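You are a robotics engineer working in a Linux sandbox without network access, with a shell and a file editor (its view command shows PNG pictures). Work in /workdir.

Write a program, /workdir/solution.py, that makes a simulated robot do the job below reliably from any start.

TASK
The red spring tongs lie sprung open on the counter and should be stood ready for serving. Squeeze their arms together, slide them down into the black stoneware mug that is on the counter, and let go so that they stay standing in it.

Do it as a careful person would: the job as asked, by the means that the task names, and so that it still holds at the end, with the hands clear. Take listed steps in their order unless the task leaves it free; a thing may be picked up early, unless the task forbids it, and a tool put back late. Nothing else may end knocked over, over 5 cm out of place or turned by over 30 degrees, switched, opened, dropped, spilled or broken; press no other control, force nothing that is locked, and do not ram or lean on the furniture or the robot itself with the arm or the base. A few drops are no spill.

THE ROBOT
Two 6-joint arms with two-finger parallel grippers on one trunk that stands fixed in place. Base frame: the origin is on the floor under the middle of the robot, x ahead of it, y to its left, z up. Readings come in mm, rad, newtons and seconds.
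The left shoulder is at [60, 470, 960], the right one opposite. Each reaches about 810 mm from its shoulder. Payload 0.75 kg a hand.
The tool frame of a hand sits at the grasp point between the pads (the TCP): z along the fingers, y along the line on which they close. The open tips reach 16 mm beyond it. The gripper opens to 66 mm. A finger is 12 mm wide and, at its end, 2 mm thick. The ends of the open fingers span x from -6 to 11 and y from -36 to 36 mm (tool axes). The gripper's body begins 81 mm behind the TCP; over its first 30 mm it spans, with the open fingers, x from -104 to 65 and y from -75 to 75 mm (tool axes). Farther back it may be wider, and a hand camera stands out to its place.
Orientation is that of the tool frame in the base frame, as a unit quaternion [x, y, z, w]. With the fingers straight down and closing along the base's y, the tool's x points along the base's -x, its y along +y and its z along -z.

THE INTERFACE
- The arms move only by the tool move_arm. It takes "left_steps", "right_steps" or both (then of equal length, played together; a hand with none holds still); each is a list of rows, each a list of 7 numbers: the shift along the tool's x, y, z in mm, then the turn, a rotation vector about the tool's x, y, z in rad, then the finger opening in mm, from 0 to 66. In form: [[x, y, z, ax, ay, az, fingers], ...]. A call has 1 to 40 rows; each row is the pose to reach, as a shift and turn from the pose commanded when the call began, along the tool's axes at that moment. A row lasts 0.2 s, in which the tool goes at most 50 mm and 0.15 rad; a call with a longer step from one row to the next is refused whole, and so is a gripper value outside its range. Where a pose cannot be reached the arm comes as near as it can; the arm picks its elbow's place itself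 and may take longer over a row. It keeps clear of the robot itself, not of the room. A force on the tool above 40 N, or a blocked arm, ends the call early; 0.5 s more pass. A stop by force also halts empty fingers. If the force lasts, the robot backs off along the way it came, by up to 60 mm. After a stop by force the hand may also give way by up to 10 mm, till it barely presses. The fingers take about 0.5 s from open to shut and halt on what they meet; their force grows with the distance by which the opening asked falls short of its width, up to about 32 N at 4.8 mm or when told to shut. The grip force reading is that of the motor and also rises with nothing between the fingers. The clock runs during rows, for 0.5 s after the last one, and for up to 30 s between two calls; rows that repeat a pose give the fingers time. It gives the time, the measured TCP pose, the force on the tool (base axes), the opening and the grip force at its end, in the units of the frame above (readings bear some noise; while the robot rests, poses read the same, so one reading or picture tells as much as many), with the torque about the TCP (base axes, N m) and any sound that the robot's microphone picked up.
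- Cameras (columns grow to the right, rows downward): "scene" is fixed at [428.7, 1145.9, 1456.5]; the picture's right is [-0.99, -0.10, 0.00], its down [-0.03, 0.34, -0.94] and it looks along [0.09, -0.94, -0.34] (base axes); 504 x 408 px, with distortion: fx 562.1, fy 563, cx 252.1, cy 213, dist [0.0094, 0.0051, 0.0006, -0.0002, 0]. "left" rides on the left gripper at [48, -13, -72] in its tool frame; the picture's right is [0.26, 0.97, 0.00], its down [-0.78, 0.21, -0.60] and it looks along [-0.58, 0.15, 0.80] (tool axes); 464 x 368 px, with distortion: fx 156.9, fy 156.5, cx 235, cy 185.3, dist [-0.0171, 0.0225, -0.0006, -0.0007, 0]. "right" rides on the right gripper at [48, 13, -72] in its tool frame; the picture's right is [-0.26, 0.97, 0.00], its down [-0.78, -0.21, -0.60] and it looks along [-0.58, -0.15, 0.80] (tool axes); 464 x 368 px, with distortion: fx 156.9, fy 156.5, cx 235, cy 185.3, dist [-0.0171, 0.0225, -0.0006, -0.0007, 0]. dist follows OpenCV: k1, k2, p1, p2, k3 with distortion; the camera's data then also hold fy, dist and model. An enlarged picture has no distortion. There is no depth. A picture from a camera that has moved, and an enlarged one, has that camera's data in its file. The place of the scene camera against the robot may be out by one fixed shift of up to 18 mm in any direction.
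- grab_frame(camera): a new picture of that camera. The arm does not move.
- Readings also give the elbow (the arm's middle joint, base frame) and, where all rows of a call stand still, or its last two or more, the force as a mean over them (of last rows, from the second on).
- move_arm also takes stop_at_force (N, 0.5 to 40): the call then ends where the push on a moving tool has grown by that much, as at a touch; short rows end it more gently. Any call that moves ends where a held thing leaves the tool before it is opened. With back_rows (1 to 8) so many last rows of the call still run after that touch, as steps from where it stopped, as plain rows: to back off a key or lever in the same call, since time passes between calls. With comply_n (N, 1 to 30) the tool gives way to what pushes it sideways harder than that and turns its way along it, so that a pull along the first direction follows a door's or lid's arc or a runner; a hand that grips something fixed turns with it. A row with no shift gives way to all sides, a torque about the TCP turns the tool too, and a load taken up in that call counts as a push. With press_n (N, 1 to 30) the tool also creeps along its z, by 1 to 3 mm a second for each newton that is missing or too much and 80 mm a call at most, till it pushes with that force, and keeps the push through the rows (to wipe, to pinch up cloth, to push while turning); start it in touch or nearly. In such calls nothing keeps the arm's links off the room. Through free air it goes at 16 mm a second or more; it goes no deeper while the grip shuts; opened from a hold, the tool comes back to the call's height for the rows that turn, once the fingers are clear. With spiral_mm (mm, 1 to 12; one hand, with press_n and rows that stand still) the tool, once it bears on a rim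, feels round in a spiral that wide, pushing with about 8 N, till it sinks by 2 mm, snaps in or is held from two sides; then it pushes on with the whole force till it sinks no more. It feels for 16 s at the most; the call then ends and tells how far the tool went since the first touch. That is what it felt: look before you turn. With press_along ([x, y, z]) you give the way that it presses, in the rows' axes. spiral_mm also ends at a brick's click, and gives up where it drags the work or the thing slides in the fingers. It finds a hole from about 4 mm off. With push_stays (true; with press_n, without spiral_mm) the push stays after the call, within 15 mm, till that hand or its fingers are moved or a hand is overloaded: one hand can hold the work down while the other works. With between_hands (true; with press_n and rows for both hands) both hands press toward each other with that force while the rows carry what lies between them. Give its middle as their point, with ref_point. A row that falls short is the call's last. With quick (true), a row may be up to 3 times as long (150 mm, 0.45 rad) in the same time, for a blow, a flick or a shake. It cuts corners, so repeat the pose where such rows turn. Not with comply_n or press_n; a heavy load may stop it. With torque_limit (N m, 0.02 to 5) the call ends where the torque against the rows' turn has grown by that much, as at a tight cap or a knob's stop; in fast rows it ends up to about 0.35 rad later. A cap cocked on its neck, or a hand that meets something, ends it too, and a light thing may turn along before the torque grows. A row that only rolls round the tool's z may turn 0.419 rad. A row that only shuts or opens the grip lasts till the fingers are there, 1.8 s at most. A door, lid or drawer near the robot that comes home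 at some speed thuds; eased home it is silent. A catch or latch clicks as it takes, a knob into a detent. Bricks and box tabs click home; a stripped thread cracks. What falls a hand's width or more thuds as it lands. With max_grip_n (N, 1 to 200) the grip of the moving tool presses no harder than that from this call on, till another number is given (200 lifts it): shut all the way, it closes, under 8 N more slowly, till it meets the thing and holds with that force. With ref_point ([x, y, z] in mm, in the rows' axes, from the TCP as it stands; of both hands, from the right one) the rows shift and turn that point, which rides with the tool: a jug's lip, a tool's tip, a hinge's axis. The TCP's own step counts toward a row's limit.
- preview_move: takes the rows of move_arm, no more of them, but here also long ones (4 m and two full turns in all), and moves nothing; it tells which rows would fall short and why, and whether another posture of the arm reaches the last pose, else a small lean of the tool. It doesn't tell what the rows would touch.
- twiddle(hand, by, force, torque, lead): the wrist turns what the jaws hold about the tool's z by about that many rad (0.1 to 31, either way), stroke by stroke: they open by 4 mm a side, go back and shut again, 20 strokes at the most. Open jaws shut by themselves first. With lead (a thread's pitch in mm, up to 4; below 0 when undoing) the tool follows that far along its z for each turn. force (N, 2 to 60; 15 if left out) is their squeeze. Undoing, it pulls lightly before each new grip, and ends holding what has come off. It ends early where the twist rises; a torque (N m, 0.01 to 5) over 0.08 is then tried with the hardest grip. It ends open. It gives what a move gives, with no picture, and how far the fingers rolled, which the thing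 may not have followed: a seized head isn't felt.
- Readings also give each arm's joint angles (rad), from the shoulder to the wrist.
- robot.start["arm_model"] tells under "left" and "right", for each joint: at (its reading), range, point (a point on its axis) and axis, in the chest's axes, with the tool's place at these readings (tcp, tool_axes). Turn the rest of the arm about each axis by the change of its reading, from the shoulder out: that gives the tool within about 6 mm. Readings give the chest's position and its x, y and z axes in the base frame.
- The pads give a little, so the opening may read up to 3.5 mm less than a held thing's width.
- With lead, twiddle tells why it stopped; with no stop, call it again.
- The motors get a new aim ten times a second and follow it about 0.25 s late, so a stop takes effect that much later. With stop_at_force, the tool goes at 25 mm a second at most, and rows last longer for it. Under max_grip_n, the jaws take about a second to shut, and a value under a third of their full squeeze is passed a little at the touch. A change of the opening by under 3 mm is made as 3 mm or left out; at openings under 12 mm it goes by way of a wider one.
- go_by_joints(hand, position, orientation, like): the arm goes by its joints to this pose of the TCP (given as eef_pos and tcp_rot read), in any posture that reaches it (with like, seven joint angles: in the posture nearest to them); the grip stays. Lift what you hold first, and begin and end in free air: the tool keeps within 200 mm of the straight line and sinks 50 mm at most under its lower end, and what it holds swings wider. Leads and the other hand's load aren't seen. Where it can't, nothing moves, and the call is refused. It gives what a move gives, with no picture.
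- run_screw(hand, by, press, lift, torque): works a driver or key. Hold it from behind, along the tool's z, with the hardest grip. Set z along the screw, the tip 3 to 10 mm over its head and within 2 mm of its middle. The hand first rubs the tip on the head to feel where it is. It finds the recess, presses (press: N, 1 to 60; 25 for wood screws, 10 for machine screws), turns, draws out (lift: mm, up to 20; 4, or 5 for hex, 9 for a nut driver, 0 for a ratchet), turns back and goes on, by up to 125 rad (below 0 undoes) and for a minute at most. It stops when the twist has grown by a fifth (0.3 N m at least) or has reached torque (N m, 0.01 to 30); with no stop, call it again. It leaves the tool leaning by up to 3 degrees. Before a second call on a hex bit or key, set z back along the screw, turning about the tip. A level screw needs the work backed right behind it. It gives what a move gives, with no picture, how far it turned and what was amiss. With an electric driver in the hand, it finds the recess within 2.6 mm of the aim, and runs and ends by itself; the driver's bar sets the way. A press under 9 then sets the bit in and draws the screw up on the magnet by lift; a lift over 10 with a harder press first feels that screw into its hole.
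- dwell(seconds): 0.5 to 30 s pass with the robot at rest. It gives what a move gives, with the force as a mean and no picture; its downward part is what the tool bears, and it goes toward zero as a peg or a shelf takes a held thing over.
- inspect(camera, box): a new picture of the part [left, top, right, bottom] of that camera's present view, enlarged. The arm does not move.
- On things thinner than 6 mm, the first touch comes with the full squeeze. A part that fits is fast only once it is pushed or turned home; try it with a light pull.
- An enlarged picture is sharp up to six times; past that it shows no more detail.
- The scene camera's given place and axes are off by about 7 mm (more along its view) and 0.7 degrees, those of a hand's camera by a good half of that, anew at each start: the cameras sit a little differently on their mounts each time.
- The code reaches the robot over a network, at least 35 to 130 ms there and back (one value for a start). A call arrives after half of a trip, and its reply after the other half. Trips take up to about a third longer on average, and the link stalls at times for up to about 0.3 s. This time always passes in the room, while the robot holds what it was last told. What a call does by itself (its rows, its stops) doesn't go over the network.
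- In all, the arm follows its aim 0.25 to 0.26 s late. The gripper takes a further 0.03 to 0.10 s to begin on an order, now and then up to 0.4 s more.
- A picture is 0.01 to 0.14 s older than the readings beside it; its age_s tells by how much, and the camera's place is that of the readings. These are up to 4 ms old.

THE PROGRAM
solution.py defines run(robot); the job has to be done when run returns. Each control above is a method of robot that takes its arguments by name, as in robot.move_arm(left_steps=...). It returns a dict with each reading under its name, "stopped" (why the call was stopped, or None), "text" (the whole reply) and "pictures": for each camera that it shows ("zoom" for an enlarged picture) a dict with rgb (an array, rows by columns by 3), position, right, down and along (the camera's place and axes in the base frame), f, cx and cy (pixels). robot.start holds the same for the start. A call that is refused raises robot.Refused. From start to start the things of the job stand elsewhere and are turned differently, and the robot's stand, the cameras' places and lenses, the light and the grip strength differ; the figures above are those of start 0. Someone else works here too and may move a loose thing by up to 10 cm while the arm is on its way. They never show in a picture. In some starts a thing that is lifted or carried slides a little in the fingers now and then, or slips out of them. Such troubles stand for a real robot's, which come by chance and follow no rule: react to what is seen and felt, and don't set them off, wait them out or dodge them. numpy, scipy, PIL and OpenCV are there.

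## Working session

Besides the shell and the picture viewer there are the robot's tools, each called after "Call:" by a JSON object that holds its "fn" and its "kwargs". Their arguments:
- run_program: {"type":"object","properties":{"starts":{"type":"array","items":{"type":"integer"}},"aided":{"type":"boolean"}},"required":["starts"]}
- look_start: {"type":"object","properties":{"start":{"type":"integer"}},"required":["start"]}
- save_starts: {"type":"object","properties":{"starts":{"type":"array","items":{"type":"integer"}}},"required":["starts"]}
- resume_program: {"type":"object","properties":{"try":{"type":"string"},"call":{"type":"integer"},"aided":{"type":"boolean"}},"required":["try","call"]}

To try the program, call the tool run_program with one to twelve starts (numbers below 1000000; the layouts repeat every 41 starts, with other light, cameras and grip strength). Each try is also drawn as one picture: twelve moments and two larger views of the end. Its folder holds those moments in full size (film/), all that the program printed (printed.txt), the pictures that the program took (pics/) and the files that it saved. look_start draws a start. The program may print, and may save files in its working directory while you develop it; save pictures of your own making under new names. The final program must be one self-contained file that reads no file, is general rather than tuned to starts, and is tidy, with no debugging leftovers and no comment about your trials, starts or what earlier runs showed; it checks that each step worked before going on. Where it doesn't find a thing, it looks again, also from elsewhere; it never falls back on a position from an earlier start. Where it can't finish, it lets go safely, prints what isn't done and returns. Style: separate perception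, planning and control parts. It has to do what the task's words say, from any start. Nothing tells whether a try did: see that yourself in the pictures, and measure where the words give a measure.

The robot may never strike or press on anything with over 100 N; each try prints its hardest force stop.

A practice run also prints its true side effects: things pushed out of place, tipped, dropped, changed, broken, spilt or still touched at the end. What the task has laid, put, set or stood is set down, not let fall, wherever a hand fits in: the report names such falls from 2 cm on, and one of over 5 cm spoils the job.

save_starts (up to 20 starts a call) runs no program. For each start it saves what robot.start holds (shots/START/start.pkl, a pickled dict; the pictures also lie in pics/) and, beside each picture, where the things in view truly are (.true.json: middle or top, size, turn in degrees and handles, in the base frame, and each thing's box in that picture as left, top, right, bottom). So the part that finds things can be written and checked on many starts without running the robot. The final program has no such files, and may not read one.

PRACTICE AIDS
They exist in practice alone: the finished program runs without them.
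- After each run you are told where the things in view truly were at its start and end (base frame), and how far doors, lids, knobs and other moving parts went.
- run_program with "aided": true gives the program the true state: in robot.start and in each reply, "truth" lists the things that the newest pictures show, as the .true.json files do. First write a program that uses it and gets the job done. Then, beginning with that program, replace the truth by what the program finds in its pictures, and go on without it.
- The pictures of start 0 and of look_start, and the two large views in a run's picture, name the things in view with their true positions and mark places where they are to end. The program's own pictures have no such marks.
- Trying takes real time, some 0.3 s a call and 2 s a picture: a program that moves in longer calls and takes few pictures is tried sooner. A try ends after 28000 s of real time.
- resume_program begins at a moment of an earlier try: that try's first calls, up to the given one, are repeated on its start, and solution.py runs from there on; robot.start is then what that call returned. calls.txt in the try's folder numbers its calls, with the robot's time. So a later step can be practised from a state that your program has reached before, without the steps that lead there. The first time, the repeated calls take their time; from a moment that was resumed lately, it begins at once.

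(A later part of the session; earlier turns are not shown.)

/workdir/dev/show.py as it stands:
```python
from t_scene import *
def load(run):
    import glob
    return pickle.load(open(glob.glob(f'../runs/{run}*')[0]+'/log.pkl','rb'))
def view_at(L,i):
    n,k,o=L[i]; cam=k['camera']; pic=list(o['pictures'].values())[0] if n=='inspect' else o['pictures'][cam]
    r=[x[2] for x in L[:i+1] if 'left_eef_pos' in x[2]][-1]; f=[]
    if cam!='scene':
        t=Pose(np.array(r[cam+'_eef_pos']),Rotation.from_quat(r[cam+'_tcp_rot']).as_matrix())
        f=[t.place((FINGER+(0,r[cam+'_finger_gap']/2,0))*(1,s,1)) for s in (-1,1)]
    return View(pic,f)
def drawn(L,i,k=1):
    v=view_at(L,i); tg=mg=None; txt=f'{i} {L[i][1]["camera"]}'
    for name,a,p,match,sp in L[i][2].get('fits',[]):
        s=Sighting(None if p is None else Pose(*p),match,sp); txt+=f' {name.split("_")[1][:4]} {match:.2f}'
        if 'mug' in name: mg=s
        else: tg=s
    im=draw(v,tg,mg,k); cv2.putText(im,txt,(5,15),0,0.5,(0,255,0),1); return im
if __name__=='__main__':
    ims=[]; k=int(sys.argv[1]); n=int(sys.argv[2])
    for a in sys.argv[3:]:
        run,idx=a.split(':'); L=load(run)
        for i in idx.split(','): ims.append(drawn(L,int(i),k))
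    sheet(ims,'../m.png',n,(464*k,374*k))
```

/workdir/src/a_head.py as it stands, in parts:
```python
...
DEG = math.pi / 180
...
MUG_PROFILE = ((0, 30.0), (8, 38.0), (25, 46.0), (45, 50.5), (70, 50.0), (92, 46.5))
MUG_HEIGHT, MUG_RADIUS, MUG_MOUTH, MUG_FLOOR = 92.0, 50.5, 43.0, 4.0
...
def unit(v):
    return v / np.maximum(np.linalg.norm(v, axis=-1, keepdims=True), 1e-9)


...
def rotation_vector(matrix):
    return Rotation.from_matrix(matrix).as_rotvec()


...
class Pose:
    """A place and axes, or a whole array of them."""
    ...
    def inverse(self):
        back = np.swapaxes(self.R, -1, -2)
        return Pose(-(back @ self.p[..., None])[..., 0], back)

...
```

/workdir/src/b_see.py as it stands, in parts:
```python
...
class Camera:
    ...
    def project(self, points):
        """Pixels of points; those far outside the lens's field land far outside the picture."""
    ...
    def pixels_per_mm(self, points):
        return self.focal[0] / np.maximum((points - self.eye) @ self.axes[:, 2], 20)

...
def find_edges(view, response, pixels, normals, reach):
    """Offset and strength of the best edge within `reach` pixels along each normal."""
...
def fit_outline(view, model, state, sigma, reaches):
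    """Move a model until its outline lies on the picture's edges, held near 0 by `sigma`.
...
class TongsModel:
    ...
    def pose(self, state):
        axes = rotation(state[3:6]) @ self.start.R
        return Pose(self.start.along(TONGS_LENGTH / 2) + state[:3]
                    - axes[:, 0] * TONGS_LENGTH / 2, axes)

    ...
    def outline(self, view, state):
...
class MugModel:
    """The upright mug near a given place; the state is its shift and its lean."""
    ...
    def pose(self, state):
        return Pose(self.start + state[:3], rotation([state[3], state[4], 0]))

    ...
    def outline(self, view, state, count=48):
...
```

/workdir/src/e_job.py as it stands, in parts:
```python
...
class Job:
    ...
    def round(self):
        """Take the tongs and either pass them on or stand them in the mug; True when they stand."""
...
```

View /workdir/runs/010_start5/film.png

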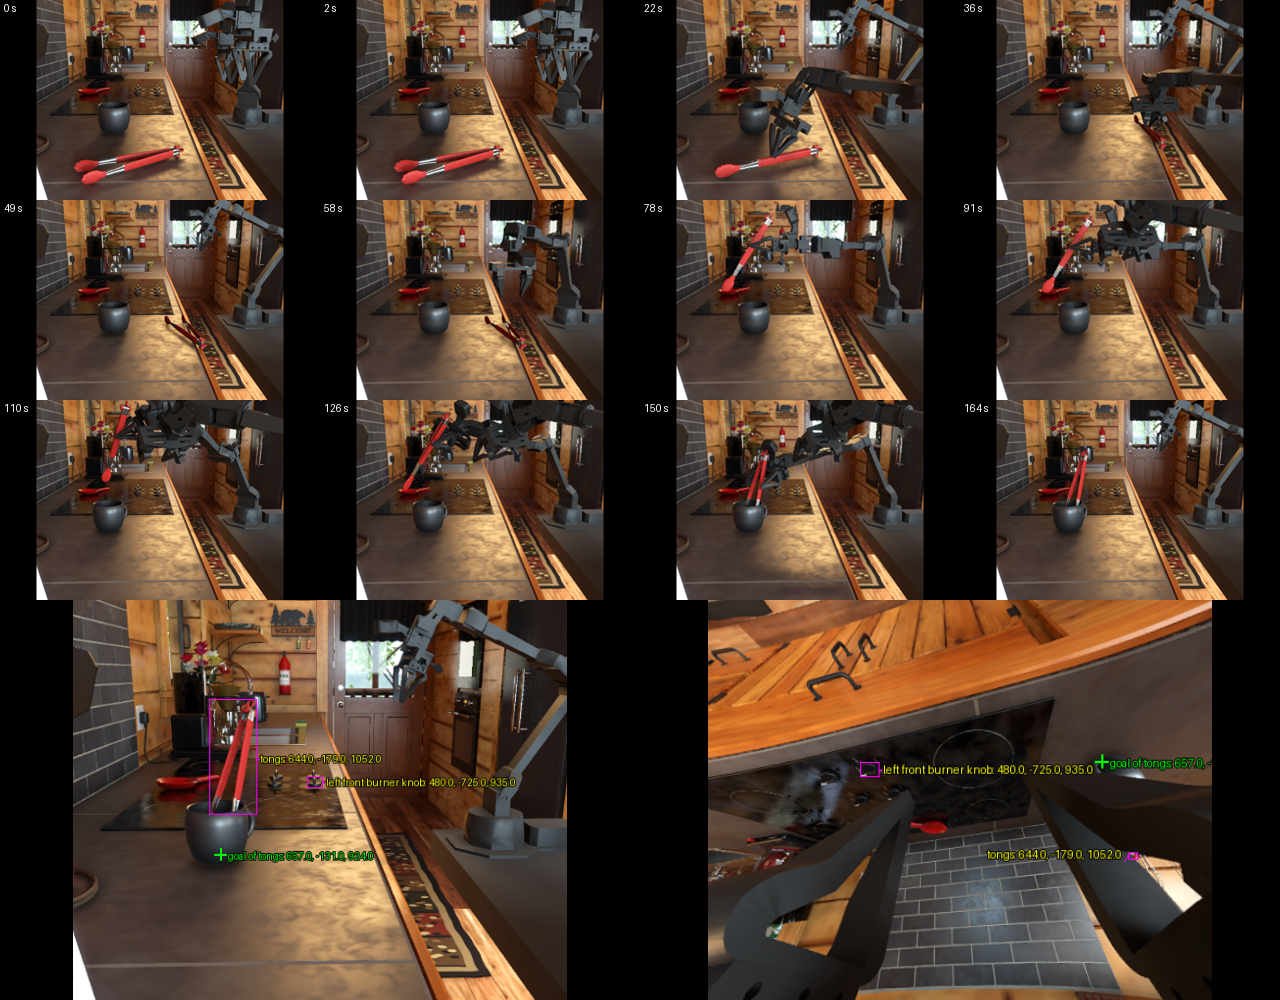

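```bash
cd /workdir/dev; cat > cal_mug.py <<'E'
from show import *
import glob
V=[]
for d in sorted(glob.glob('../runs/009*')+glob.glob('../runs/010*')):
    L=pickle.load(open(d+'/log.pkl','rb')); seen=set()
    for i,(n,k,o) in enumerate(L):
        f=o.get('fits',[])
        if n=='inspect' and len(f)==1 and f[0][0]=='find_mug' and f[0][3]>0.65:
            v=view_at(L,i); key=tuple((v.eye/30).round())
            if key in seen: continue
            seen.add(key); V.append((d[-7:],i,v,Pose(*f[0][2])))
print(len(V))
H=np.array([0,8,16,25,35,45,58,70,82,92.]); R=np.interp(H,*np.array(MUG_PROFILE).T)
mouth=43.0
for it in range(6):
    MugModel.RADII=np.interp(MugModel.HEIGHTS,H,R); MUG_MOUTH=mouth
    A=[];b=[];mo=[];ms=[]
    for j,(d,i,v,p) in enumerate(V):
        m=MugModel(p.p); st,match=fit_outline(v,m,np.r_[0,0,0,rotation_vector(p.R)[:2]],np.array([40,40,25,3*DEG,3*DEG]),(4,3,3,2,2)); p=m.pose(st); V[j]=(d,i,v,p); ms.append(match)
        place,nrm,resp=m.outline(v,st,96); P=place(st); px=v.project(P); off,s=find_edges(v,resp,px,nrm,4)
        loc=p.inverse().place(P); rad=unit(loc*(1,1,0))@p.R.T
        k=((v.project(P+rad*0.1)-px)*nrm).sum(1)*10
        tow=unit((v.eye-p.p)*(1,1,0))
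        for n in np.flatnonzero(s>0.5):
            if n<96:
                w=np.array([np.interp(loc[n,2],H,e) for e in np.eye(len(H))]); sc=v.pixels_per_mm(P[n]); A.append(w*k[n]/sc); b.append(off[n]/sc)
            else: mo.append((rad[n]@tow,off[n]/k[n]))
    A=np.array(A); b=np.array(b); x=np.zeros(len(H))
    for _ in range(5):
        w=1/(1+((b-A@x)/0.5)**2); x=np.linalg.solve((A.T*w)@A+np.eye(len(H))*3,(A.T*w)@b)
    mo=np.array(mo); side=np.median(mo[abs(mo[:,0])<0.5,1])
    R=R+x; mouth+=side; k=50.5/R.max(); R*=k; mouth*=k
    print(R.round(1),round(mouth,2),'near',np.median(mo[mo[:,0]>0.8,1]).round(2),'far',np.median(mo[mo[:,0]<-0.8,1]).round(2),np.mean(ms).round(3),(A>0.3).sum(0))
E
python3 cal_mug.py
```

```text
11
[29.5 37.7 42.4 45.8 48.1 50.3 50.2 50.5 48.6 46.3] 43.34 near -0.06 far 0.05 0.793 [ 91 163  60 101  52  86  37  44  33 457]
[29.3 37.1 42.8 45.3 48.  50.1 50.  50.5 49.  46.2] 43.64 near -0.09 far 0.07 0.818 [ 89 142 116  79  52  73  31  65  58 443]
[29.2 36.7 42.9 45.  48.1 50.1 49.9 50.5 49.1 46.1] 43.92 near -0.13 far 0.15 0.838 [ 90  95 179  47  47  78  25  62  87 426]
[29.1 36.6 42.9 44.9 48.1 50.1 49.8 50.5 49.1 46. ] 44.23 near -0.12 far 0.15 0.838 [102  76 187  37  51  78  24  63  98 423]
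[29.  36.5 42.8 44.7 48.1 50.1 49.7 50.5 49.1 46. ] 44.52 near -0.11 far 0.19 0.836 [104  72 196  32  53  77  21  62 102 420]
[28.9 36.4 42.8 44.6 48.1 50.1 49.5 50.5 49.1 46. ] 44.8 near -0.12 far 0.15 0.836 [106  71 198  31  53  77  18  62 104 418]
```

```bash
cd /workdir/runs; awk -F'[][]' '$2>=31 && $2<=46' 010_start0/events.txt | cut -c1-140;  awk -F'[][]' '$2>=150 && $2<=178' 010_start0/events.txt | cut -c1-140
```

```text
[31] find_lying_tongs right grab 0.85 [384. -54. 945.] dir [ 0.31 -0.95 0.05] sp 0.110 err [-7. -6. 11.] 0.1s
[31] plan right s95 p-10 r7 f1 relay False
[32] follow right [ 388. -63. 1003.] err [-1.2 -1.9 3.8] q [ 0.8 0.6 0.9 0.1 1.6 -1. ] F27 gap 65.9 t63.0
[33] track_lying_tongs right grab 0.79 [389. -46. 940.] dir [ 0.32 -0.95 0.02] sp 0.111 err [-2. 2. 6.] 0.1s
[34] follow right [395. -55. 994.] err [ 0.5 0.2 -0.2] q [ 0.8 0.6 0.9 0.2 1.6 -1. ] F28 gap 65.9 t64.5
[35] track_lying_tongs right grab 0.81 [390. -43. 939.] dir [ 0.32 -0.95 0.03] sp 0.111 err [-1. 5. 5.] 0.1s
[36] follow right [392. -47. 968.] err [-0.5 0.8 -0.3] q [ 0.8 0.7 0.9 0.2 1.5 -1. ] F6 gap 65.9 t66.3
[37] track_lying_tongs right grab 0.79 [395. -54. 943.] dir [ 0.32 -0.95 -0.03] sp 0.112 err [ 4. -6. 9.] 0.1s
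[38] follow right [398. -62. 968.] err [ 0.5 -0.4 -4.4] q [ 0.8 0.6 1.1 0.2 1.4 -1.1] F30 gap 65.9 t68.2
[39] track_lying_tongs right grab 0.77 [392. -47. 941.] dir [ 0.32 -0.95 -0. ] sp 0.110 err [1. 1. 7.] 0.1s
[40] follow right [392. -50. 957.] err [-0.7 0.3 6.9] q [ 0.8 0.6 1.1 0.1 1.4 -1.1] F9 gap 65.9 t70.0
[41] track_lying_tongs right grab 0.74 [396. -54. 941.] dir [ 0.31 -0.95 -0.01] sp 0.114 err [ 5. -6. 7.] 0.1s
[42] follow right [397. -58. 943.] err [ 0.8 -0.4 -7.2] q [ 0.8 0.6 1.2 0.1 1.3 -1.1] F28 gap 65.9 t71.7
[43] track_lying_tongs right grab 0.76 [397. -55. 940.] dir [ 0.31 -0.95 -0.01] sp 0.113 err [ 6. -7. 6.] 0.1s
[44] follow right [396. -58. 951.] err [-0.9 -0.1 1.2] q [ 0.8 0.5 1.2 0.1 1.3 -1.1] F25 gap 65.9 t73.1
[45] track_lying_tongs right grab 0.76 [396. -55. 941.] dir [ 0.31 -0.95 -0. ] sp 0.111 err [ 5. -7. 7.] 0.2s
[46] grip right gap 11.8 31.5
[150] find_lying_tongs right grab 0.66 [ 396. -268. 936.] dir [ 0.02 1. -0.02] sp 0.110 err [-17. -1. 1.] 0.3s
[150] plan right s95 p0 r0 f1 relay False
[151] follow right [ 392. -265. 1059.] err [-2.1 0. -0.8] q [ 0.6 0.1 1.5 -0. 1.6 2.2] F8 gap 65.9 t275.0
[152] find_lying_tongs right grab 0.64 [ 401. -272. 942.] dir [0.03 1. 0.05] sp 0.116 err [-12. -5. 7.] 0.3s
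[152] plan right s95 p0 r0 f1 relay False
[153] follow right [ 400. -271. 992.] err [2. 1.5 0.6] q [ 0.5 0.1 1.7 -0. 1.3 2.1] F13 gap 65.9 t277.6
[154] track_lying_tongs right grab 0.69 [ 406. -248. 955.] dir [0.05 1. 0.01] sp 0.110 err [-7. 19. 20.] 0.1s
[155] follow right [ 408. -248. 1003.] err [-1.2 -0.8 -1.7] q [0.5 0.2 1.5 0. 1.5 2.2] F19 gap 65.9 t279.7
[156] track_lying_tongs right grab 0.73 [ 408. -260. 948.] dir [0.05 1. 0.03] sp 0.109 err [-5. 7. 13.] 0.1s
[157] follow right [ 416. -260. 995.] err [ 0.7 -0.2 -1.1] q [0.5 0.3 1.4 0.1 1.6 2.1] F19 gap 65.9 t281.6
[158] track_lying_tongs right grab 0.64 [ 411. -243. 957.] dir [0.04 1. 0.04] sp 0.114 err [-2. 24. 22.] 0.1s
[159] follow right [ 420. -243. 1005.] err [-0.4 1.1 0. ] q [0.5 0.3 1.3 0.1 1.6 2.1] F19 gap 65.9 t283.2
[160] track_lying_tongs right grab 0.66 [ 414. -237. 964.] dir [0.05 1. 0.02] sp 0.108 err [ 1. 30. 29.] 0.1s
[161] follow right [ 420. -237. 987.] err [ 1. -0.9 -0.1] q [0.5 0.4 1.3 0.1 1.6 2.1] F8 gap 65.9 t284.9
[162] track_lying_tongs right grab 0.73 [ 411. -257. 949.] dir [ 0.04 1. -0. ] sp 0.107 err [-2. 10. 14.] 0.1s
[163] follow right [ 418. -257. 971.] err [ 0.3 -1.2 -1.3] q [0.5 0.4 1.4 0.1 1.6 2.1] F7 gap 65.9 t286.5
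[164] track_lying_tongs right grab 0.71 [ 408. -273. 941.] dir [0.05 1. 0.03] sp 0.111 err [-5. -6. 6.] 0.1s
[165] follow right [ 414. -273. 965.] err [ 0.2 -0.7 -0.1] q [0.5 0.3 1.5 0.1 1.5 2.1] F22 gap 65.9 t288.4
[166] track_lying_tongs right grab 0.70 [ 412. -247. 950.] dir [0.06 1. 0.03] sp 0.114 err [-1. 20. 15.] 0.1s
[167] follow right [ 415. -247. 976.] err [-2.4 0.1 2.2] q [0.5 0.3 1.4 0.1 1.6 2.1] F22 gap 65.9 t290.3
[168] track_lying_tongs right grab 0.66 [ 408. -273. 941.] dir [0.06 1. 0.02] sp 0.109 err [-5. -6. 6.] 0.1s
[169] follow right [ 415. -246. 1041.] err [-0. 0.8 -3.9] q [0.5 0.3 1.2 0.1 1.8 2.1] F10 gap 65.9 t292.4
[170] follow right [ 296. -471. 1185.] err [-4.3 -1.3 5.3] q [-0. -0.6 1.7 0. 1.6 -0. ] F16 gap 65.9 t298.5
[171] find_mug scene grab 0.91 [ 715. -146. 936.] lean [0. 1.] err [-14. -16. 16.] 0.4s
[172] find_mug scene insp 0.72 [706. -95. 953.] lean [-1. 1.] err [-23. 35. 33.] 0.1s
[173] find_lying_tongs scene grab 0.77 [ 398. -322. 933.] dir [ 0.07 1. -0.01] sp 0.114 err [-15. -55. -2.] 0.5s
[174] find_lying_tongs scene insp 0.62 [ 396. -325. 933.] dir [ 0.09 1. -0.02] sp 0.115 err [-17. -58. -2.] 0.7s
[174] plan right s95 p0 r0 f1 relay False
[175] follow right [ 398. -322. 1055.] err [ 1.5 1.3 -3.9] q [0.4 0. 1.5 0. 1.6 2.1] F18 gap 65.9 t306.9
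[176] find_lying_tongs right grab 0.66 [ 400. -263. 953.] dir [ 0.03 1. -0.03] sp 0.117 err [-13. 4. 18.] 0.3s
[176] plan right s95 p0 r0 f1 relay False
[177] follow right [ 399. -261. 1074.] err [-2.2 -0.5 -2.3] q [ 0.6 0.2 1.3 -0. 1.7 2.2] F5 gap 65.9 t309.5
[178] find_lying_tongs right grab 0.63 [ 401. -272. 942.] dir [0.03 1. 0.03] sp 0.118 err [-12. -5. 7.] 0.4s
[178] plan right s95 p0 r0 f1 relay False
```

```bash
cd /workdir; ls; wc -l src/*.py dev/*.py; cat build.sh; cat src/a_head.py
```

```text
build.sh
dev
m.png
m2.png
pics
runs
sheet0.png
sheet1.png
sheet2.png
shots
solution.py
src
start0
tools_sheet.py
   116 src/a_head.py
   507 src/b_see.py
   391 src/c_plan.py
   137 src/d_control.py
   310 src/e_job.py
    12 dev/an2.py
    13 dev/an4.py
    44 dev/base.py
    33 dev/cal_mug.py
    46 dev/ctl.py
    33 dev/e1.py
    25 dev/e2.py
    37 dev/e3.py
    17 dev/e4.py
    58 dev/footer.py
    27 dev/kin.py
    71 dev/lib.py
    10 dev/mont.py
  1465 dev/prog.py
    30 dev/reach.py
    23 dev/rect.py
    24 dev/show.py
    11 dev/t_cam.py
    18 dev/t_fk.py
    32 dev/t_plan.py
     9 dev/t_prof.py
    36 dev/t_scene.py
     6 dev/tr.py
  3541 total
#!/bin/bash
cd /workdir
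python3 - "$1" <<'P'
import sys,glob
t='\n\n'.join(open(f).read().rstrip('\n')+'\n' for f in sorted(glob.glob('src/?_*.py')))
open('dev/prog.py','w').write(t)
open('solution.py','w').write(t if sys.argv[1]=='final' else t+open('dev/footer.py').read())
P
python3 -c "import ast;ast.parse(open('/workdir/solution.py').read())" && wc -l solution.py
"""Stand the red spring tongs, tips down, in the black mug.

A hand squeezes the tongs' arms together, turns them upright and lowers them into the mug while
the other hand's camera watches. Where no arm reaches both things, the first lays the tongs down
within reach of the second. Lengths are in mm, angles in rad, places in the base frame.
"""
import copy
import math
from dataclasses import dataclass, replace
from functools import cached_property
from itertools import islice

import cv2
import numpy as np
from scipy.spatial.transform import Rotation

# ======================================================================================
# Geometry and the shapes of things
# ======================================================================================

UP = np.array([0.0, 0.0, 1.0])
DEG = math.pi / 180
COUNTER_Z = 920.0
SEARCH_X, SEARCH_Y = (270.0, 860.0), (-480.0, 560.0)

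# The tongs' frame sits in the pivot: x towards the tips, y the way the arms spread.
TONGS_LENGTH = 260.0
TONGS_HALF_HEIGHT = 15.0
ARM_ROOT, ARM_HALF_THICKNESS = 6.3, 2.0
SPREAD_OPEN, SPREAD_STANDING, SPREAD_SHUT = 0.113, 0.1, -0.012
SLEEVE = ((16.5, 9.5), (160.0, 8.8))
HEAD = ((203, 3), (206, 6), (214, 9), (224, 13.5), (235, 15), (247, 13), (256, 8), (260, 3))

# The mug's frame sits in the middle of its foot; the profile lists (height, radius).
MUG_PROFILE = ((0, 30.0), (8, 38.0), (25, 46.0), (45, 50.5), (70, 50.0), (92, 46.5))
MUG_HEIGHT, MUG_RADIUS, MUG_MOUTH, MUG_FLOOR = 92.0, 50.5, 43.0, 4.0

# One finger as (x, y beyond the pad, z) corners in the tool frame.
FINGER = np.array([(x, y, z) for z, xs, ys in ((16, (-6, 9), (0, 3)), (-42, (-28, 28), (3, 29)),
                                               (-62, (-24, 24), (6, 30)))
                   for x in xs for y in ys], float)
HAND_CAMERA = np.array([48.0, 0.0, -72.0])


def unit(v):
    return v / np.maximum(np.linalg.norm(v, axis=-1, keepdims=True), 1e-9)


def turn(axis, angle):
    """Rotation matrices about x, y or z (axis 0, 1 or 2) for any array of angles."""
    angle = np.asarray(angle, float)
    i, j = (axis + 1) % 3, (axis + 2) % 3
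    out = np.zeros(angle.shape + (3, 3))
    out[..., axis, axis] = 1
    out[..., i, i] = out[..., j, j] = np.cos(angle)
    out[..., j, i] = np.sin(angle)
    out[..., i, j] = -np.sin(angle)
    return out


def rotation(vector):
    return Rotation.from_rotvec(vector).as_matrix()


def rotation_vector(matrix):
    return Rotation.from_matrix(matrix).as_rotvec()


def wrapped(angle):
    return (angle + math.pi) % (2 * math.pi) - math.pi


def grid(*ranges):
    """Every combination of the given values, as one flat array for each range."""
    return [g.ravel() for g in np.meshgrid(*ranges, indexing="ij")]


@dataclass(frozen=True)
class Pose:
    """A place and axes, or a whole array of them."""
    p: np.ndarray
    R: np.ndarray

    def __matmul__(self, other):
        return Pose(self.p + (self.R @ other.p[..., None])[..., 0], self.R @ other.R)

    def __getitem__(self, index):
        return Pose(self.p[index], self.R[index])

    def inverse(self):
        back = np.swapaxes(self.R, -1, -2)
        return Pose(-(back @ self.p[..., None])[..., 0], back)

    def place(self, points):
        """Points given in this frame, as (..., n, 3) in the outer frame."""
        return self.p[..., None, :] + np.asarray(points, float) @ np.swapaxes(self.R, -1, -2)

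    def along(self, distance):
        return self.p + self.R[..., 0] * distance

    def shifted(self, shift):
        place = self.p + shift
        return Pose(place, np.broadcast_to(self.R, place.shape + (3,)))


def lying(x, y, heading):
    """Poses of tongs that lie on the counter with their middle at x, y."""
    axes = turn(2, heading)
    middle = np.stack(np.broadcast_arrays(x, y, COUNTER_Z + TONGS_HALF_HEIGHT), -1)
    return Pose(middle - axes[..., 0] * TONGS_LENGTH / 2, axes)


def heading_of(pose):
    return math.atan2(pose.R[1, 0], pose.R[0, 0])
```

```bash
cd /workdir; cat src/b_see.py
```

```text
# ======================================================================================
# Perception
# ======================================================================================

# The share of a thing's outline that must be found to take a closer look, or to believe it.
TONGS_HINT, TONGS_SURE = 0.3, 0.5
MUG_HINT, MUG_SEEN, MUG_SURE = 0.45, 0.5, 0.62


class Camera:
    """The place and lens of the camera that took a picture."""

    def __init__(self, picture):
        self.height, self.width = picture["rgb"].shape[:2]
        self.eye = np.asarray(picture["position"], float)
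        self.axes = np.array([picture["right"], picture["down"], picture["along"]], float).T
        self.focal = np.array([picture["f"], picture.get("fy", picture["f"])], float)
        self.centre = np.array([picture["cx"], picture["cy"]], float)
        self.lens = np.asarray(picture["dist"], float) if "dist" in picture else np.zeros(5)

    def moved(self, motion):
        camera = copy.copy(self)
        camera.eye, camera.axes = motion.place([self.eye])[0], motion.R @ self.axes
        return camera

    def project(self, points):
        """Pixels of points; those far outside the lens's field land far outside the picture."""
        local = (points - self.eye) @ self.axes
        depth = np.maximum(local[..., 2], 1e-3)
        x, y = local[..., 0] / depth, local[..., 1] / depth
        k1, k2, p1, p2, k3 = self.lens
        outside = x * x + y * y > 6
        r2 = np.minimum(x * x + y * y, 3.6)
        radial = 1 + r2 * (k1 + r2 * (k2 + r2 * k3))
        bent = np.stack([x * radial + 2 * p1 * x * y + p2 * (r2 + 2 * x * x),
                         y * radial + 2 * p2 * x * y + p1 * (r2 + 2 * y * y)], -1)
        return np.where(outside[..., None], -1e4, bent * self.focal + self.centre)

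    def rays(self, pixels):
        matrix = np.array([[self.focal[0], 0, self.centre[0]], [0, self.focal[1], self.centre[1]],
                           [0, 0, 1]])
        flat = cv2.undistortPoints(np.asarray(pixels, float).reshape(-1, 1, 2), matrix, self.lens)
        return np.c_[flat[:, 0], np.ones(len(flat))] @ self.axes.T

    def pixels_per_mm(self, points):
        return self.focal[0] / np.maximum((points - self.eye) @ self.axes[:, 2], 20)

    def box(self, points, margin):
        """The part of the picture that shows points with `margin` mm round them, or None."""
        pixels = self.project(points)
        border = margin * self.pixels_per_mm(points)[:, None]
        size = (self.width, self.height)
        low = np.clip((pixels - border).min(0), 0, size)
        high = np.clip((pixels + border).max(0), 0, size)
        return [int(v) for v in (*low, *high)] if (high - low).min() > 12 else None


class View(Camera):
    """A picture with its camera; `fingers` are the corners of what is known to block it."""

    def __init__(self, picture, fingers=()):
        super().__init__(picture)
        self.rgb = np.asarray(picture["rgb"], np.float32)
        self.clear = np.ones((self.height, self.width), np.float32)
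        for corners in fingers:
            self.block(corners)

    def block(self, corners):
        share = np.linspace(0, 1, 9)[:, None, None, None]
        cloud = (corners[:, None] * share + corners[None] * (1 - share)).reshape(-1, 3)
        pixels = self.project(cloud)
        pixels = pixels[np.abs(pixels).max(1) < 5000]
        if len(pixels) > 2:
            cv2.fillConvexPoly(self.clear, cv2.convexHull(pixels.astype(np.int32)), 0)

    def block_broad_red(self, width):
        """Leave out red things more than `width` pixels across: the tongs don't show against them."""
        small = np.ones((5, 5), np.uint8)
        depth = cv2.distanceTransform(cv2.morphologyEx(self.red, cv2.MORPH_CLOSE, small), cv2.DIST_L2, 3)
        cores = (depth > width / 2).astype(np.uint8)
        if cores.any():
            self.clear[cv2.distanceTransform(1 - cores, cv2.DIST_L2, 3) < width / 2 + 4] = 0

    def sample(self, image, pixels):
        """Bilinear values of an image at pixels, its border carried on outside."""
        u = np.clip(pixels[..., 0], 0, self.width - 1.001)
        v = np.clip(pixels[..., 1], 0, self.height - 1.001)
        i, j = v.astype(int), u.astype(int)
        a, b = v - i, u - j
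        if image.ndim == 3:
            a, b = a[..., None], b[..., None]
        return ((image[i, j] * (1 - b) + image[i, j + 1] * b) * (1 - a)
                + (image[i + 1, j] * (1 - b) + image[i + 1, j + 1] * b) * a)

    def nearest(self, image, pixels):
        return image[np.clip(pixels[..., 1] + 0.5, 0, self.height - 1).astype(int),
                     np.clip(pixels[..., 0] + 0.5, 0, self.width - 1).astype(int)]

    def shows(self, pixels):
        inside = ((pixels > 1) & (pixels < (self.width - 2, self.height - 2))).all(-1)
        return inside & (self.nearest(self.clear, pixels) > 0)

    @cached_property
    def redness(self):
        """Near 0.6 on the tongs' silicone in light or shade, near 0 on counter, steel and wood."""
        r, g, b = np.moveaxis(cv2.GaussianBlur(self.rgb, (0, 0), 0.6), -1, 0)
        return np.clip((r - g - 1.5 * np.maximum(g - b, 0)) / (r + 25), 0.05, 0.6)

    @cached_property
    def red(self):
        return (self.redness > 0.33).astype(np.uint8)

    @cached_property
    def distance_to_red(self):
        return cv2.distanceTransform(1 - self.red, cv2.DIST_L2, 3)

    @cached_property
    def tone(self):
        """Colours on a log scale, so that edges count alike in shade and in glare."""
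        return np.log(cv2.GaussianBlur(self.rgb, (0, 0), 0.9) + 14)


@dataclass(frozen=True)
class Sighting:
    """A thing as one picture shows it; `match` is the share of its outline that was found."""
    pose: Pose
    match: float
    spread: float = 0.0


def best_apart(scores, features, count):
    """Indices of the highest scores whose features differ by at least 1 from those before."""
    scores, chosen = scores.copy(), []
    while len(chosen) < count and len(scores) and scores.max() > -np.inf:
        chosen.append(int(scores.argmax()))
        scores[np.linalg.norm(features - features[chosen[-1]], axis=1) < 1] = -np.inf
    return chosen


def find_edges(view, response, pixels, normals, reach):
    """Offset and strength of the best edge within `reach` pixels along each normal."""
    steps = np.arange(-reach - 1, reach + 1.01, 0.5)
    strength = response(pixels[:, None] + steps[:, None] * normals[:, None])
    steps = steps[2:-2]
    middle, before, after = strength[:, 1:-1], strength[:, :-2], strength[:, 2:]
    peaks = np.where((middle >= before) & (middle > after), middle, 0)
    at = (np.sqrt(np.maximum(peaks, 0)) * np.exp(-0.5 * (steps / reach) ** 2)).argmax(1)
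    at = np.arange(len(pixels)), at
    bend = np.minimum(before[at] + after[at] - 2 * middle[at], -1e-6)
    offset = steps[at[1]] + np.clip(0.25 * (before[at] - after[at]) / bend, -0.25, 0.25)
    found = pixels + offset[:, None] * normals
    along = np.array([-1.5, 0, 1.5])[:, None] * (normals[:, ::-1] * (1, -1))[:, None]
    skew = np.maximum(response(found[:, None] + along), response(found[:, None] - along))[:, 0] / 3
    return offset, peaks[at] * view.shows(found) * (skew < 0.5 * peaks[at])


def fit_outline(view, model, state, sigma, reaches):
    """Move a model until its outline lies on the picture's edges, held near 0 by `sigma`.

    Returns the state and the share of the outline in view that lies on an edge."""
    match = 0.0
    for reach in reaches:
        place, normals, response = model.outline(view, state)
        pixels = view.project(place(state))
        shown = view.shows(pixels)
        if shown.sum() < 12:
            return state, 0.0
        offset, strength = find_edges(view, response, pixels, normals, reach)
        trust = np.minimum(strength, 1.0) * (strength > 0.3) * shown
        slope = np.stack([((view.project(place(state + nudge)) - pixels) * normals).sum(1) * 1e3
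                          for nudge in np.diag(sigma) * 1e-3], 1)
        slope[~shown] = 0
        step = np.zeros(len(state))
        for _ in range(4):
            miss = (offset - slope @ step) / (0.4 * reach)
            weight = trust / (1 + miss ** 2) ** 2 / (0.6 * reach) ** 2
            step = np.linalg.solve((slope.T * weight) @ slope + np.eye(len(state)),
                                   (slope.T * weight) @ offset - state / sigma)
        state = state + step * sigma
        on_edge = (trust > 0) & (np.abs(offset - slope @ step)
                                 < np.maximum(view.pixels_per_mm(place(state)), 1.3))
        match = on_edge.sum() / max(shown.sum(), 0.5 * len(shown))
    return state, float(match)


def red_parts():
    """The tongs' red parts as convex clouds of (x, y, z, side), side being that of their arm."""
    parts = []
    for side in (-1, 1):
        for shape in (SLEEVE, HEAD):
            parts.append([(x, side * ARM_ROOT + y, up * z, side) for x, z in shape
                          for up in (-1, 1) for y in (-ARM_HALF_THICKNESS, ARM_HALF_THICKNESS)])
    circle = [(math.cos(a), math.sin(a)) for a in np.arange(12) * 30 * DEG]
    for x, radius, heights in ((0, 8.5, (8, 14.5)), (0, 8.5, (-14.5, -8)), (-15, 7, (-2, 2))):
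        parts.append([(x + radius * c, radius * s, z, 0) for c, s in circle for z in heights])
    return [np.array(part, float) for part in parts]


class TongsModel:
    """Tongs near a given pose; the state is shift, turn about the middle and change of spread."""
    PARTS = red_parts()

    def __init__(self, pose, spread):
        self.start, self.spread = pose, spread

    def pose(self, state):
        axes = rotation(state[3:6]) @ self.start.R
        return Pose(self.start.along(TONGS_LENGTH / 2) + state[:3]
                    - axes[:, 0] * TONGS_LENGTH / 2, axes)

    def place(self, points, state):
        local = points[:, :3].copy()
        local[:, 1] += points[:, 3] * points[:, 0] * (self.spread + state[6])
        return self.pose(state).place(local)

    def outline(self, view, state):
        parts = [part for whole in self.PARTS for part in self._in_front(view, whole, state)]
        corners = [view.project(self.place(part, state)).astype(np.float32) for part in parts]
        points, normals, hulls, owners = [], [], [], []
        for number, (part, pixels) in enumerate(zip(parts, corners)):
            ring = cv2.convexHull(pixels, returnPoints=False)[:, 0]
            edges = pixels[np.roll(ring, -1)] - pixels[ring]
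            outward = unit(np.c_[edges[:, 1], -edges[:, 0]])
            ends = np.r_[0, np.cumsum(np.linalg.norm(edges, axis=1))]
            marks = np.arange(1.5, ends[-1], max(3.0, ends[-1] / 60))
            edge = np.searchsorted(ends, marks) - 1
            share = ((marks - ends[edge]) / np.diff(ends)[edge])[:, None]
            points.append(part[ring[edge]] * (1 - share) + part[np.roll(ring, -1)[edge]] * share)
            normals.append(outward[edge])
            owners.append(np.full(len(edge), number))
            hulls.append((pixels[ring], outward))
        if not parts:
            return lambda s: np.zeros((0, 3)), None, None
        points, normals, owners = np.vstack(points), np.vstack(normals), np.concatenate(owners)
        beside = view.project(self.place(points, state)) + 1.5 * normals
        free = np.ones(len(points), bool)
        for number, (ring, outward) in enumerate(hulls):
            inside = (((beside[:, None] - ring) * outward).sum(-1) < 0).all(1)
            free &= ~inside | (owners == number)

        def response(line):
            redness = view.sample(view.redness, line)
            return (redness[:, :-2] - redness[:, 2:]) / 0.1

        return lambda s: self.place(points[free], s), normals[free], response

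    def _in_front(self, view, part, state):
        """The part, a sleeve being cut short where it leaves the lens's field."""
        seen = view.project(self.place(part, state))[:, 0] > -9e3
        if seen.all():
            return [part]
        if len(part) != 8:
            return []
        share = np.linspace(0, 1, 25)[:, None, None]
        slices = part[:4] * (1 - share) + part[4:] * share
        seen = view.project(self.place(slices.reshape(-1, 4), state))[:, 0] > -9e3
        slices = slices[seen.reshape(-1, 4).all(1)]
        return [np.vstack([slices[0], slices[-1]])] if len(slices) > 1 else []


def tongs_scores(view, poses, spread, slack):
    """For many poses at once: red along both arms (to within `slack` mm), and none beside them."""
    stations = np.array([0, 30, 55, 80, 105, 130, 150, 220, 248.0])
    half = np.where(stations > 0, ARM_ROOT + stations * spread, 0)
    arms = poses.place([(x, side * y, 0) for side in (-1, 1) for x, y in zip(stations, half)])
    pixels = view.project(arms)
    shown = view.shows(pixels)
    gap = view.nearest(view.distance_to_red, pixels) / (1 + slack * view.pixels_per_mm(arms))
    hits = (np.exp(-gap ** 2) * shown).sum(1)

    spine = poses.place([(x, 0, 0) for x in stations])
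    across = unit(np.cross(poses.R[:, None, :, 0], spine - view.eye))
    local = np.abs(across @ poses.R)
    width = (local[..., 1] * half + local[..., 2] * TONGS_HALF_HEIGHT + 6 + slack)[..., None]
    red = view.red * view.clear
    flanks = [view.nearest(red, view.project(spine + side * width * across)) for side in (-1, 1)]
    beyond = poses.place([(-32 - slack, 0, 0), (181, half[-2], 0), (181, -half[-2], 0),
                          (270 + slack, half[-1], 0), (270 + slack, -half[-1], 0)])
    stray = 2.0 * np.maximum(*flanks).sum(1) + view.nearest(red, view.project(beyond)).sum(1)
    return (hits - stray) / np.maximum(shown.sum(1), 12)


def fit_tongs(view, poses, spread, sigma, slack, tries):
    """The best fit of the tongs' outline, begun from the most promising of many poses."""
    if not len(poses.p):
        return Sighting(None, 0.0)
    scores = tongs_scores(view, poses, spread, slack)
    ends = view.project(poses.place([(40, 0, 0), (TONGS_LENGTH, 0, 0)])).reshape(-1, 4)
    scale = view.pixels_per_mm(poses.along(TONGS_LENGTH / 2))
    best = Sighting(None, 0.0)
    for i in best_apart(scores, ends / (4 * slack * scale[scores.argmax()]), tries):
        if scores[i] < 0.2:
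            break
        wide = float(np.clip(2.5 * slack * scale[i], 4, 20))
        model = TongsModel(poses[i], spread)
        reaches = (wide, wide, wide, 0.6 * wide, 0.6 * wide, 3, 3, 2, 2)
        state, match = fit_outline(view, model, np.zeros(7), np.asarray(sigma, float), reaches)
        if match > best.match:
            best = Sighting(model.pose(state), match, spread + state[6])
        if best.match > 0.85:
            break
    return best


def find_lying_tongs(view):
    """Search the whole counter for the open tongs."""
    x, y, heading = grid(np.arange(*SEARCH_X, 8.0), np.arange(*SEARCH_Y, 8.0), [0.0])
    middles = np.c_[x, y, np.full(len(x), COUNTER_Z + TONGS_HALF_HEIGHT)]
    pixels = view.project(middles)
    near = view.nearest(view.distance_to_red, pixels) < 2 + 40 * view.pixels_per_mm(middles)
    kept = np.flatnonzero(near & (view.project(middles)[:, 0] > -9e3))
    spot, heading = grid(kept, np.arange(0, 360, 5) * DEG)
    poses = lying(x[spot], y[spot], heading)
    probes = poses.place([(s, side * (ARM_ROOT + s * SPREAD_OPEN), 0)
                          for s in (45, 135, 235) for side in (-1, 1)])
    pixels = view.project(probes)
    hits = view.nearest(view.distance_to_red, pixels) < 1 + 7 * view.pixels_per_mm(probes)
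    poses = poses[(hits & view.shows(pixels)).sum(1) >= 3]
    sigma = (40, 40, 20, 4 * DEG, 4 * DEG, 10 * DEG, 0.01)
    return fit_tongs(view, poses, SPREAD_OPEN, sigma, 6, 10)


def track_lying_tongs(view, guess, doubt):
    """Fit the open tongs within about `doubt` mm of a guess."""
    steps = np.linspace(-doubt, doubt, 11)
    x, y, z, swing = grid(steps, steps, steps[::2] * 0.6, np.arange(-10, 10.1, 2) * DEG)
    axes = turn(2, swing) @ guess.R
    middle = guess.along(TONGS_LENGTH / 2) + np.c_[x, y, z]
    poses = Pose(middle - axes[..., 0] * TONGS_LENGTH / 2, axes)
    sigma = (doubt, doubt, 0.6 * doubt, 3 * DEG, 3 * DEG, 6 * DEG, 0.006)
    return fit_tongs(view, poses, SPREAD_OPEN, sigma, doubt / 6, 4)


def track_held_tongs(view, guess, doubt):
    """Fit the squeezed tongs near a guess; they may have swung between the pads."""
    view.block_broad_red(44 * view.pixels_per_mm(guess.along(TONGS_LENGTH / 2)))
    middle = guess.along(TONGS_LENGTH / 2)
    sight = unit(middle - view.eye)
    side = unit(np.cross(sight, guess.R[:, 0]))
    steps = np.arange(-doubt, doubt + 1, 6.0)
    a, b, c, swing = grid(steps, steps, np.array([-0.5, 0, 0.5]) * doubt, np.arange(-20, 21, 4) * DEG)
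    axes = rotation(swing[:, None] * sight) @ guess.R
    middles = middle + np.c_[a, b, c] @ np.array([side, np.cross(side, sight), sight])
    poses = Pose(middles - axes[..., 0] * TONGS_LENGTH / 2, axes)
    sigma = (20, 20, 20, 4 * DEG, 4 * DEG, 4 * DEG, 0.004)
    return fit_tongs(view, poses, SPREAD_SHUT, sigma, 4, 4)


def find_standing_tongs(view, mug):
    """Fit open tongs that stand in the mug, leaning any way."""
    view.block_broad_red(60 * view.pixels_per_mm(mug.p + UP * TONGS_LENGTH / 2))
    view.block(mug.place(MugModel.CORNERS))
    way, lean, foot, roll = grid(np.arange(0, 360, 8) * DEG, np.arange(0, 41, 3) * DEG, [0, 12, 24],
                                 np.arange(0, 180, 30) * DEG)
    axes = turn(2, way) @ turn(1, math.pi / 2 + lean) @ turn(0, roll)
    tips = UP * (MUG_FLOOR + 4) - turn(2, way)[..., 0] * foot[:, None]
    poses = mug @ Pose(tips - axes[..., 0] * TONGS_LENGTH, axes)
    sigma = (8, 8, 8, 4 * DEG, 4 * DEG, 15 * DEG, 0.02)
    return fit_tongs(view, poses, SPREAD_STANDING, sigma, 5, 6)


class MugModel:
    """The upright mug near a given place; the state is its shift and its lean."""
    HEIGHTS = np.linspace(0, MUG_HEIGHT, 47)
    RADII = np.interp(HEIGHTS, *np.array(MUG_PROFILE).T)
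    CORNERS = np.array([(r * math.cos(a), r * math.sin(a), z) for z, r in MUG_PROFILE[::2] + MUG_PROFILE[-1:]
                        for a in np.arange(8) * 45 * DEG])

    def __init__(self, place):
        self.start = place

    def pose(self, state):
        return Pose(self.start + state[:3], rotation([state[3], state[4], 0]))

    @classmethod
    def contour(cls, eyes, count):
        """Points and outward normals of the silhouette, then of the mouth, seen from `eyes`."""
        angles = (np.arange(count) + 0.5) * 2 * math.pi / count
        circle = np.c_[np.cos(angles), np.sin(angles), np.zeros(count)]
        sight = UP * MUG_HEIGHT / 2 - eyes
        ahead = unit(sight)
        side = unit(np.cross(ahead, UP))
        normals = (circle[:, :1] * side[:, None] + circle[:, 1:2] * np.cross(side, ahead)[:, None]
                   - (ahead * 55 / np.linalg.norm(sight, axis=1)[:, None])[:, None])
        level = np.linalg.norm(normals[..., :2], axis=-1, keepdims=True)
        support = level * cls.RADII + normals[..., 2:] * cls.HEIGHTS
        weight = np.exp((support - support.max(-1, keepdims=True)) / 0.25)
        weight /= weight.sum(-1, keepdims=True)
        body = np.concatenate([normals[..., :2] / level * (weight @ cls.RADII)[..., None],
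                               (weight @ cls.HEIGHTS)[..., None]], -1)
        mouth = np.broadcast_to(circle * MUG_MOUTH + UP * MUG_HEIGHT, body.shape)
        outward = np.cross(mouth - eyes[:, None], np.cross(UP, circle))
        outward *= np.sign((outward * circle).sum(-1, keepdims=True))
        return np.concatenate([body, mouth], 1), np.concatenate([normals, outward], 1)

    def outline(self, view, state, count=48):
        pose = self.pose(state)
        points, normals = self.contour(pose.inverse().place([view.eye]), count)
        normals = unit((normals[0] @ pose.R.T @ view.axes)[:, :2])

        def response(line):
            tone = view.sample(view.tone, line)
            rise = tone[:, 2:] - tone[:, :-2]
            either = np.sqrt((rise ** 2).mean(-1)) + np.abs(rise[..., 0] - rise[..., 2])
            return np.vstack([either[:count], rise[count:].mean(-1)]) / 0.06

        return lambda s: self.pose(s).place(points[0]), normals, response


def mouth_darkness(view, places):
    """How much darker the mouth of a mug at each place is than the counter round it."""
    angles = np.arange(10) * 36 * DEG
    circle = np.c_[np.cos(angles), np.sin(angles), np.zeros(10)]
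    grey = view.tone.mean(-1)
    mouth = view.nearest(grey, view.project(places[:, None] + circle * 24 + UP * MUG_HEIGHT))
    around = view.nearest(grey, view.project(places[:, None] + circle * 110))
    return np.median(around, 1) - np.median(mouth, 1)


def mug_scores(view, places):
    """For many places at once: edges along the mug's outline, and a dark mouth."""
    points, normals = MugModel.contour(view.eye - places, 16)
    pixels = view.project(places[:, None] + points)
    normals = unit((normals @ view.axes)[..., :2])
    size = np.median(view.pixels_per_mm(places)) * MUG_RADIUS
    soft = cv2.GaussianBlur(view.tone.mean(-1), (0, 0), max(0.8, size / 25))
    slope = view.nearest(np.dstack(np.gradient(soft)[::-1]) * max(1.2, size / 25), pixels)
    steep = np.linalg.norm(slope, axis=-1)
    facing = (slope * normals).sum(-1) / (steep + 1e-6)
    facing[:, 16:] = np.maximum(facing[:, 16:], 0)
    shown = view.shows(pixels)
    edges = (facing ** 4 * steep / (steep + 0.03) * shown).sum(1) / np.maximum(shown.sum(1), 24)
    return edges + 0.15 * np.clip(mouth_darkness(view, places), -1, 1)


def find_mug(view, guess=None, doubt=0.0):
    """Search the counter for the mug, all over or within `doubt` mm of a guess."""
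    step = 2 if guess is None else max(2, int(view.pixels_per_mm(guess) * 3))
    pixels = np.c_[tuple(grid(np.arange(0, view.width, step), np.arange(0, view.height, step)))]
    grey = view.tone.mean(-1)
    dark = grey < cv2.blur(grey, (40 * step + 1, 40 * step + 1)) - 0.1
    rays = view.rays(pixels[view.nearest(dark, pixels) & view.shows(pixels)])
    rays = rays[rays[:, 2] < -0.02]
    places = np.vstack([view.eye + rays * (COUNTER_Z + MUG_HEIGHT + off - view.eye[2]) / rays[:, 2:]
                        for off in (-24, -8, 8, 24)]) - UP * MUG_HEIGHT
    if guess is None:
        low, high = np.array([SEARCH_X, SEARCH_Y]).T
        places = places[((places[:, :2] > low) & (places[:, :2] < high)).all(1)]
    else:
        places = places[np.linalg.norm((places - guess)[:, :2], axis=1) < doubt]
    if len(places):
        places = places[mouth_darkness(view, places) > 0.2]
    best = Sighting(None, 0.0)
    if not len(places):
        return best
    for i in best_apart(mug_scores(view, places), places / 40, 8):
        wide = float(np.clip(8 * view.pixels_per_mm(places[i]), 3, 16))
        model = MugModel(places[i])
        state, match = fit_outline(view, model, np.zeros(5), np.array([40, 40, 25, 3 * DEG, 3 * DEG]),
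                                   (wide, wide, 0.6 * wide, 3, 2, 2))
        pose = model.pose(state)
        if match > best.match and mouth_darkness(view, pose.p[None])[0] > 0.2:
            best = Sighting(pose, match)
    return best




@dataclass(frozen=True)
class Glimpse:
    """The held tongs and the camera's place in the mug's own frame, and the mug in that view."""
    tongs: Pose
    eye: np.ndarray
    mug: Pose


def glimpse_held_tongs(view, mug, tongs):
    """See the held tongs against the mug, given a guess of each; None unless both show."""
    seen = find_mug(view, mug, 70)
    if seen.match < MUG_SEEN:
        return None
    if tongs.along(TONGS_LENGTH)[2] < mug[2] + MUG_HEIGHT:
        view.block(seen.pose.place(MugModel.CORNERS))
    held = track_held_tongs(view, tongs.shifted(seen.pose.p - mug), 48)
    if held.match < TONGS_HINT:
        return None
    return Glimpse(seen.pose.inverse() @ held.pose, seen.pose.inverse().place([view.eye])[0], seen.pose)


def triangulate(guess, doubt, glimpses, station):
    """The tongs' point at `station`, from its lines of sight and a guess good to `doubt` mm."""
    weight = np.diag(1 / np.square(doubt))
    total = weight @ guess
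    for glimpse in glimpses:
        point = glimpse.tongs.along(station)
        ray = unit(point - glimpse.eye)
        sureness = (np.eye(3) - np.outer(ray, ray)) / 2.5 ** 2 + np.outer(ray, ray) / 40 ** 2
        weight, total = weight + sureness, total + sureness @ point
    return np.linalg.solve(weight, total)


def corrected(tongs, doubt, glimpses):
    """A guess of the held tongs in the mug's frame, set right by what the glimpses show."""
    tips = triangulate(tongs.along(TONGS_LENGTH), doubt, glimpses, TONGS_LENGTH)
    pivot = triangulate(tips - tongs.R[:, 0] * TONGS_LENGTH, doubt, glimpses, 0)
    axes = rotation(np.cross(tongs.R[:, 0], unit(tips - pivot))) @ tongs.R
    return Pose(tips - axes[:, 0] * TONGS_LENGTH, axes)
```

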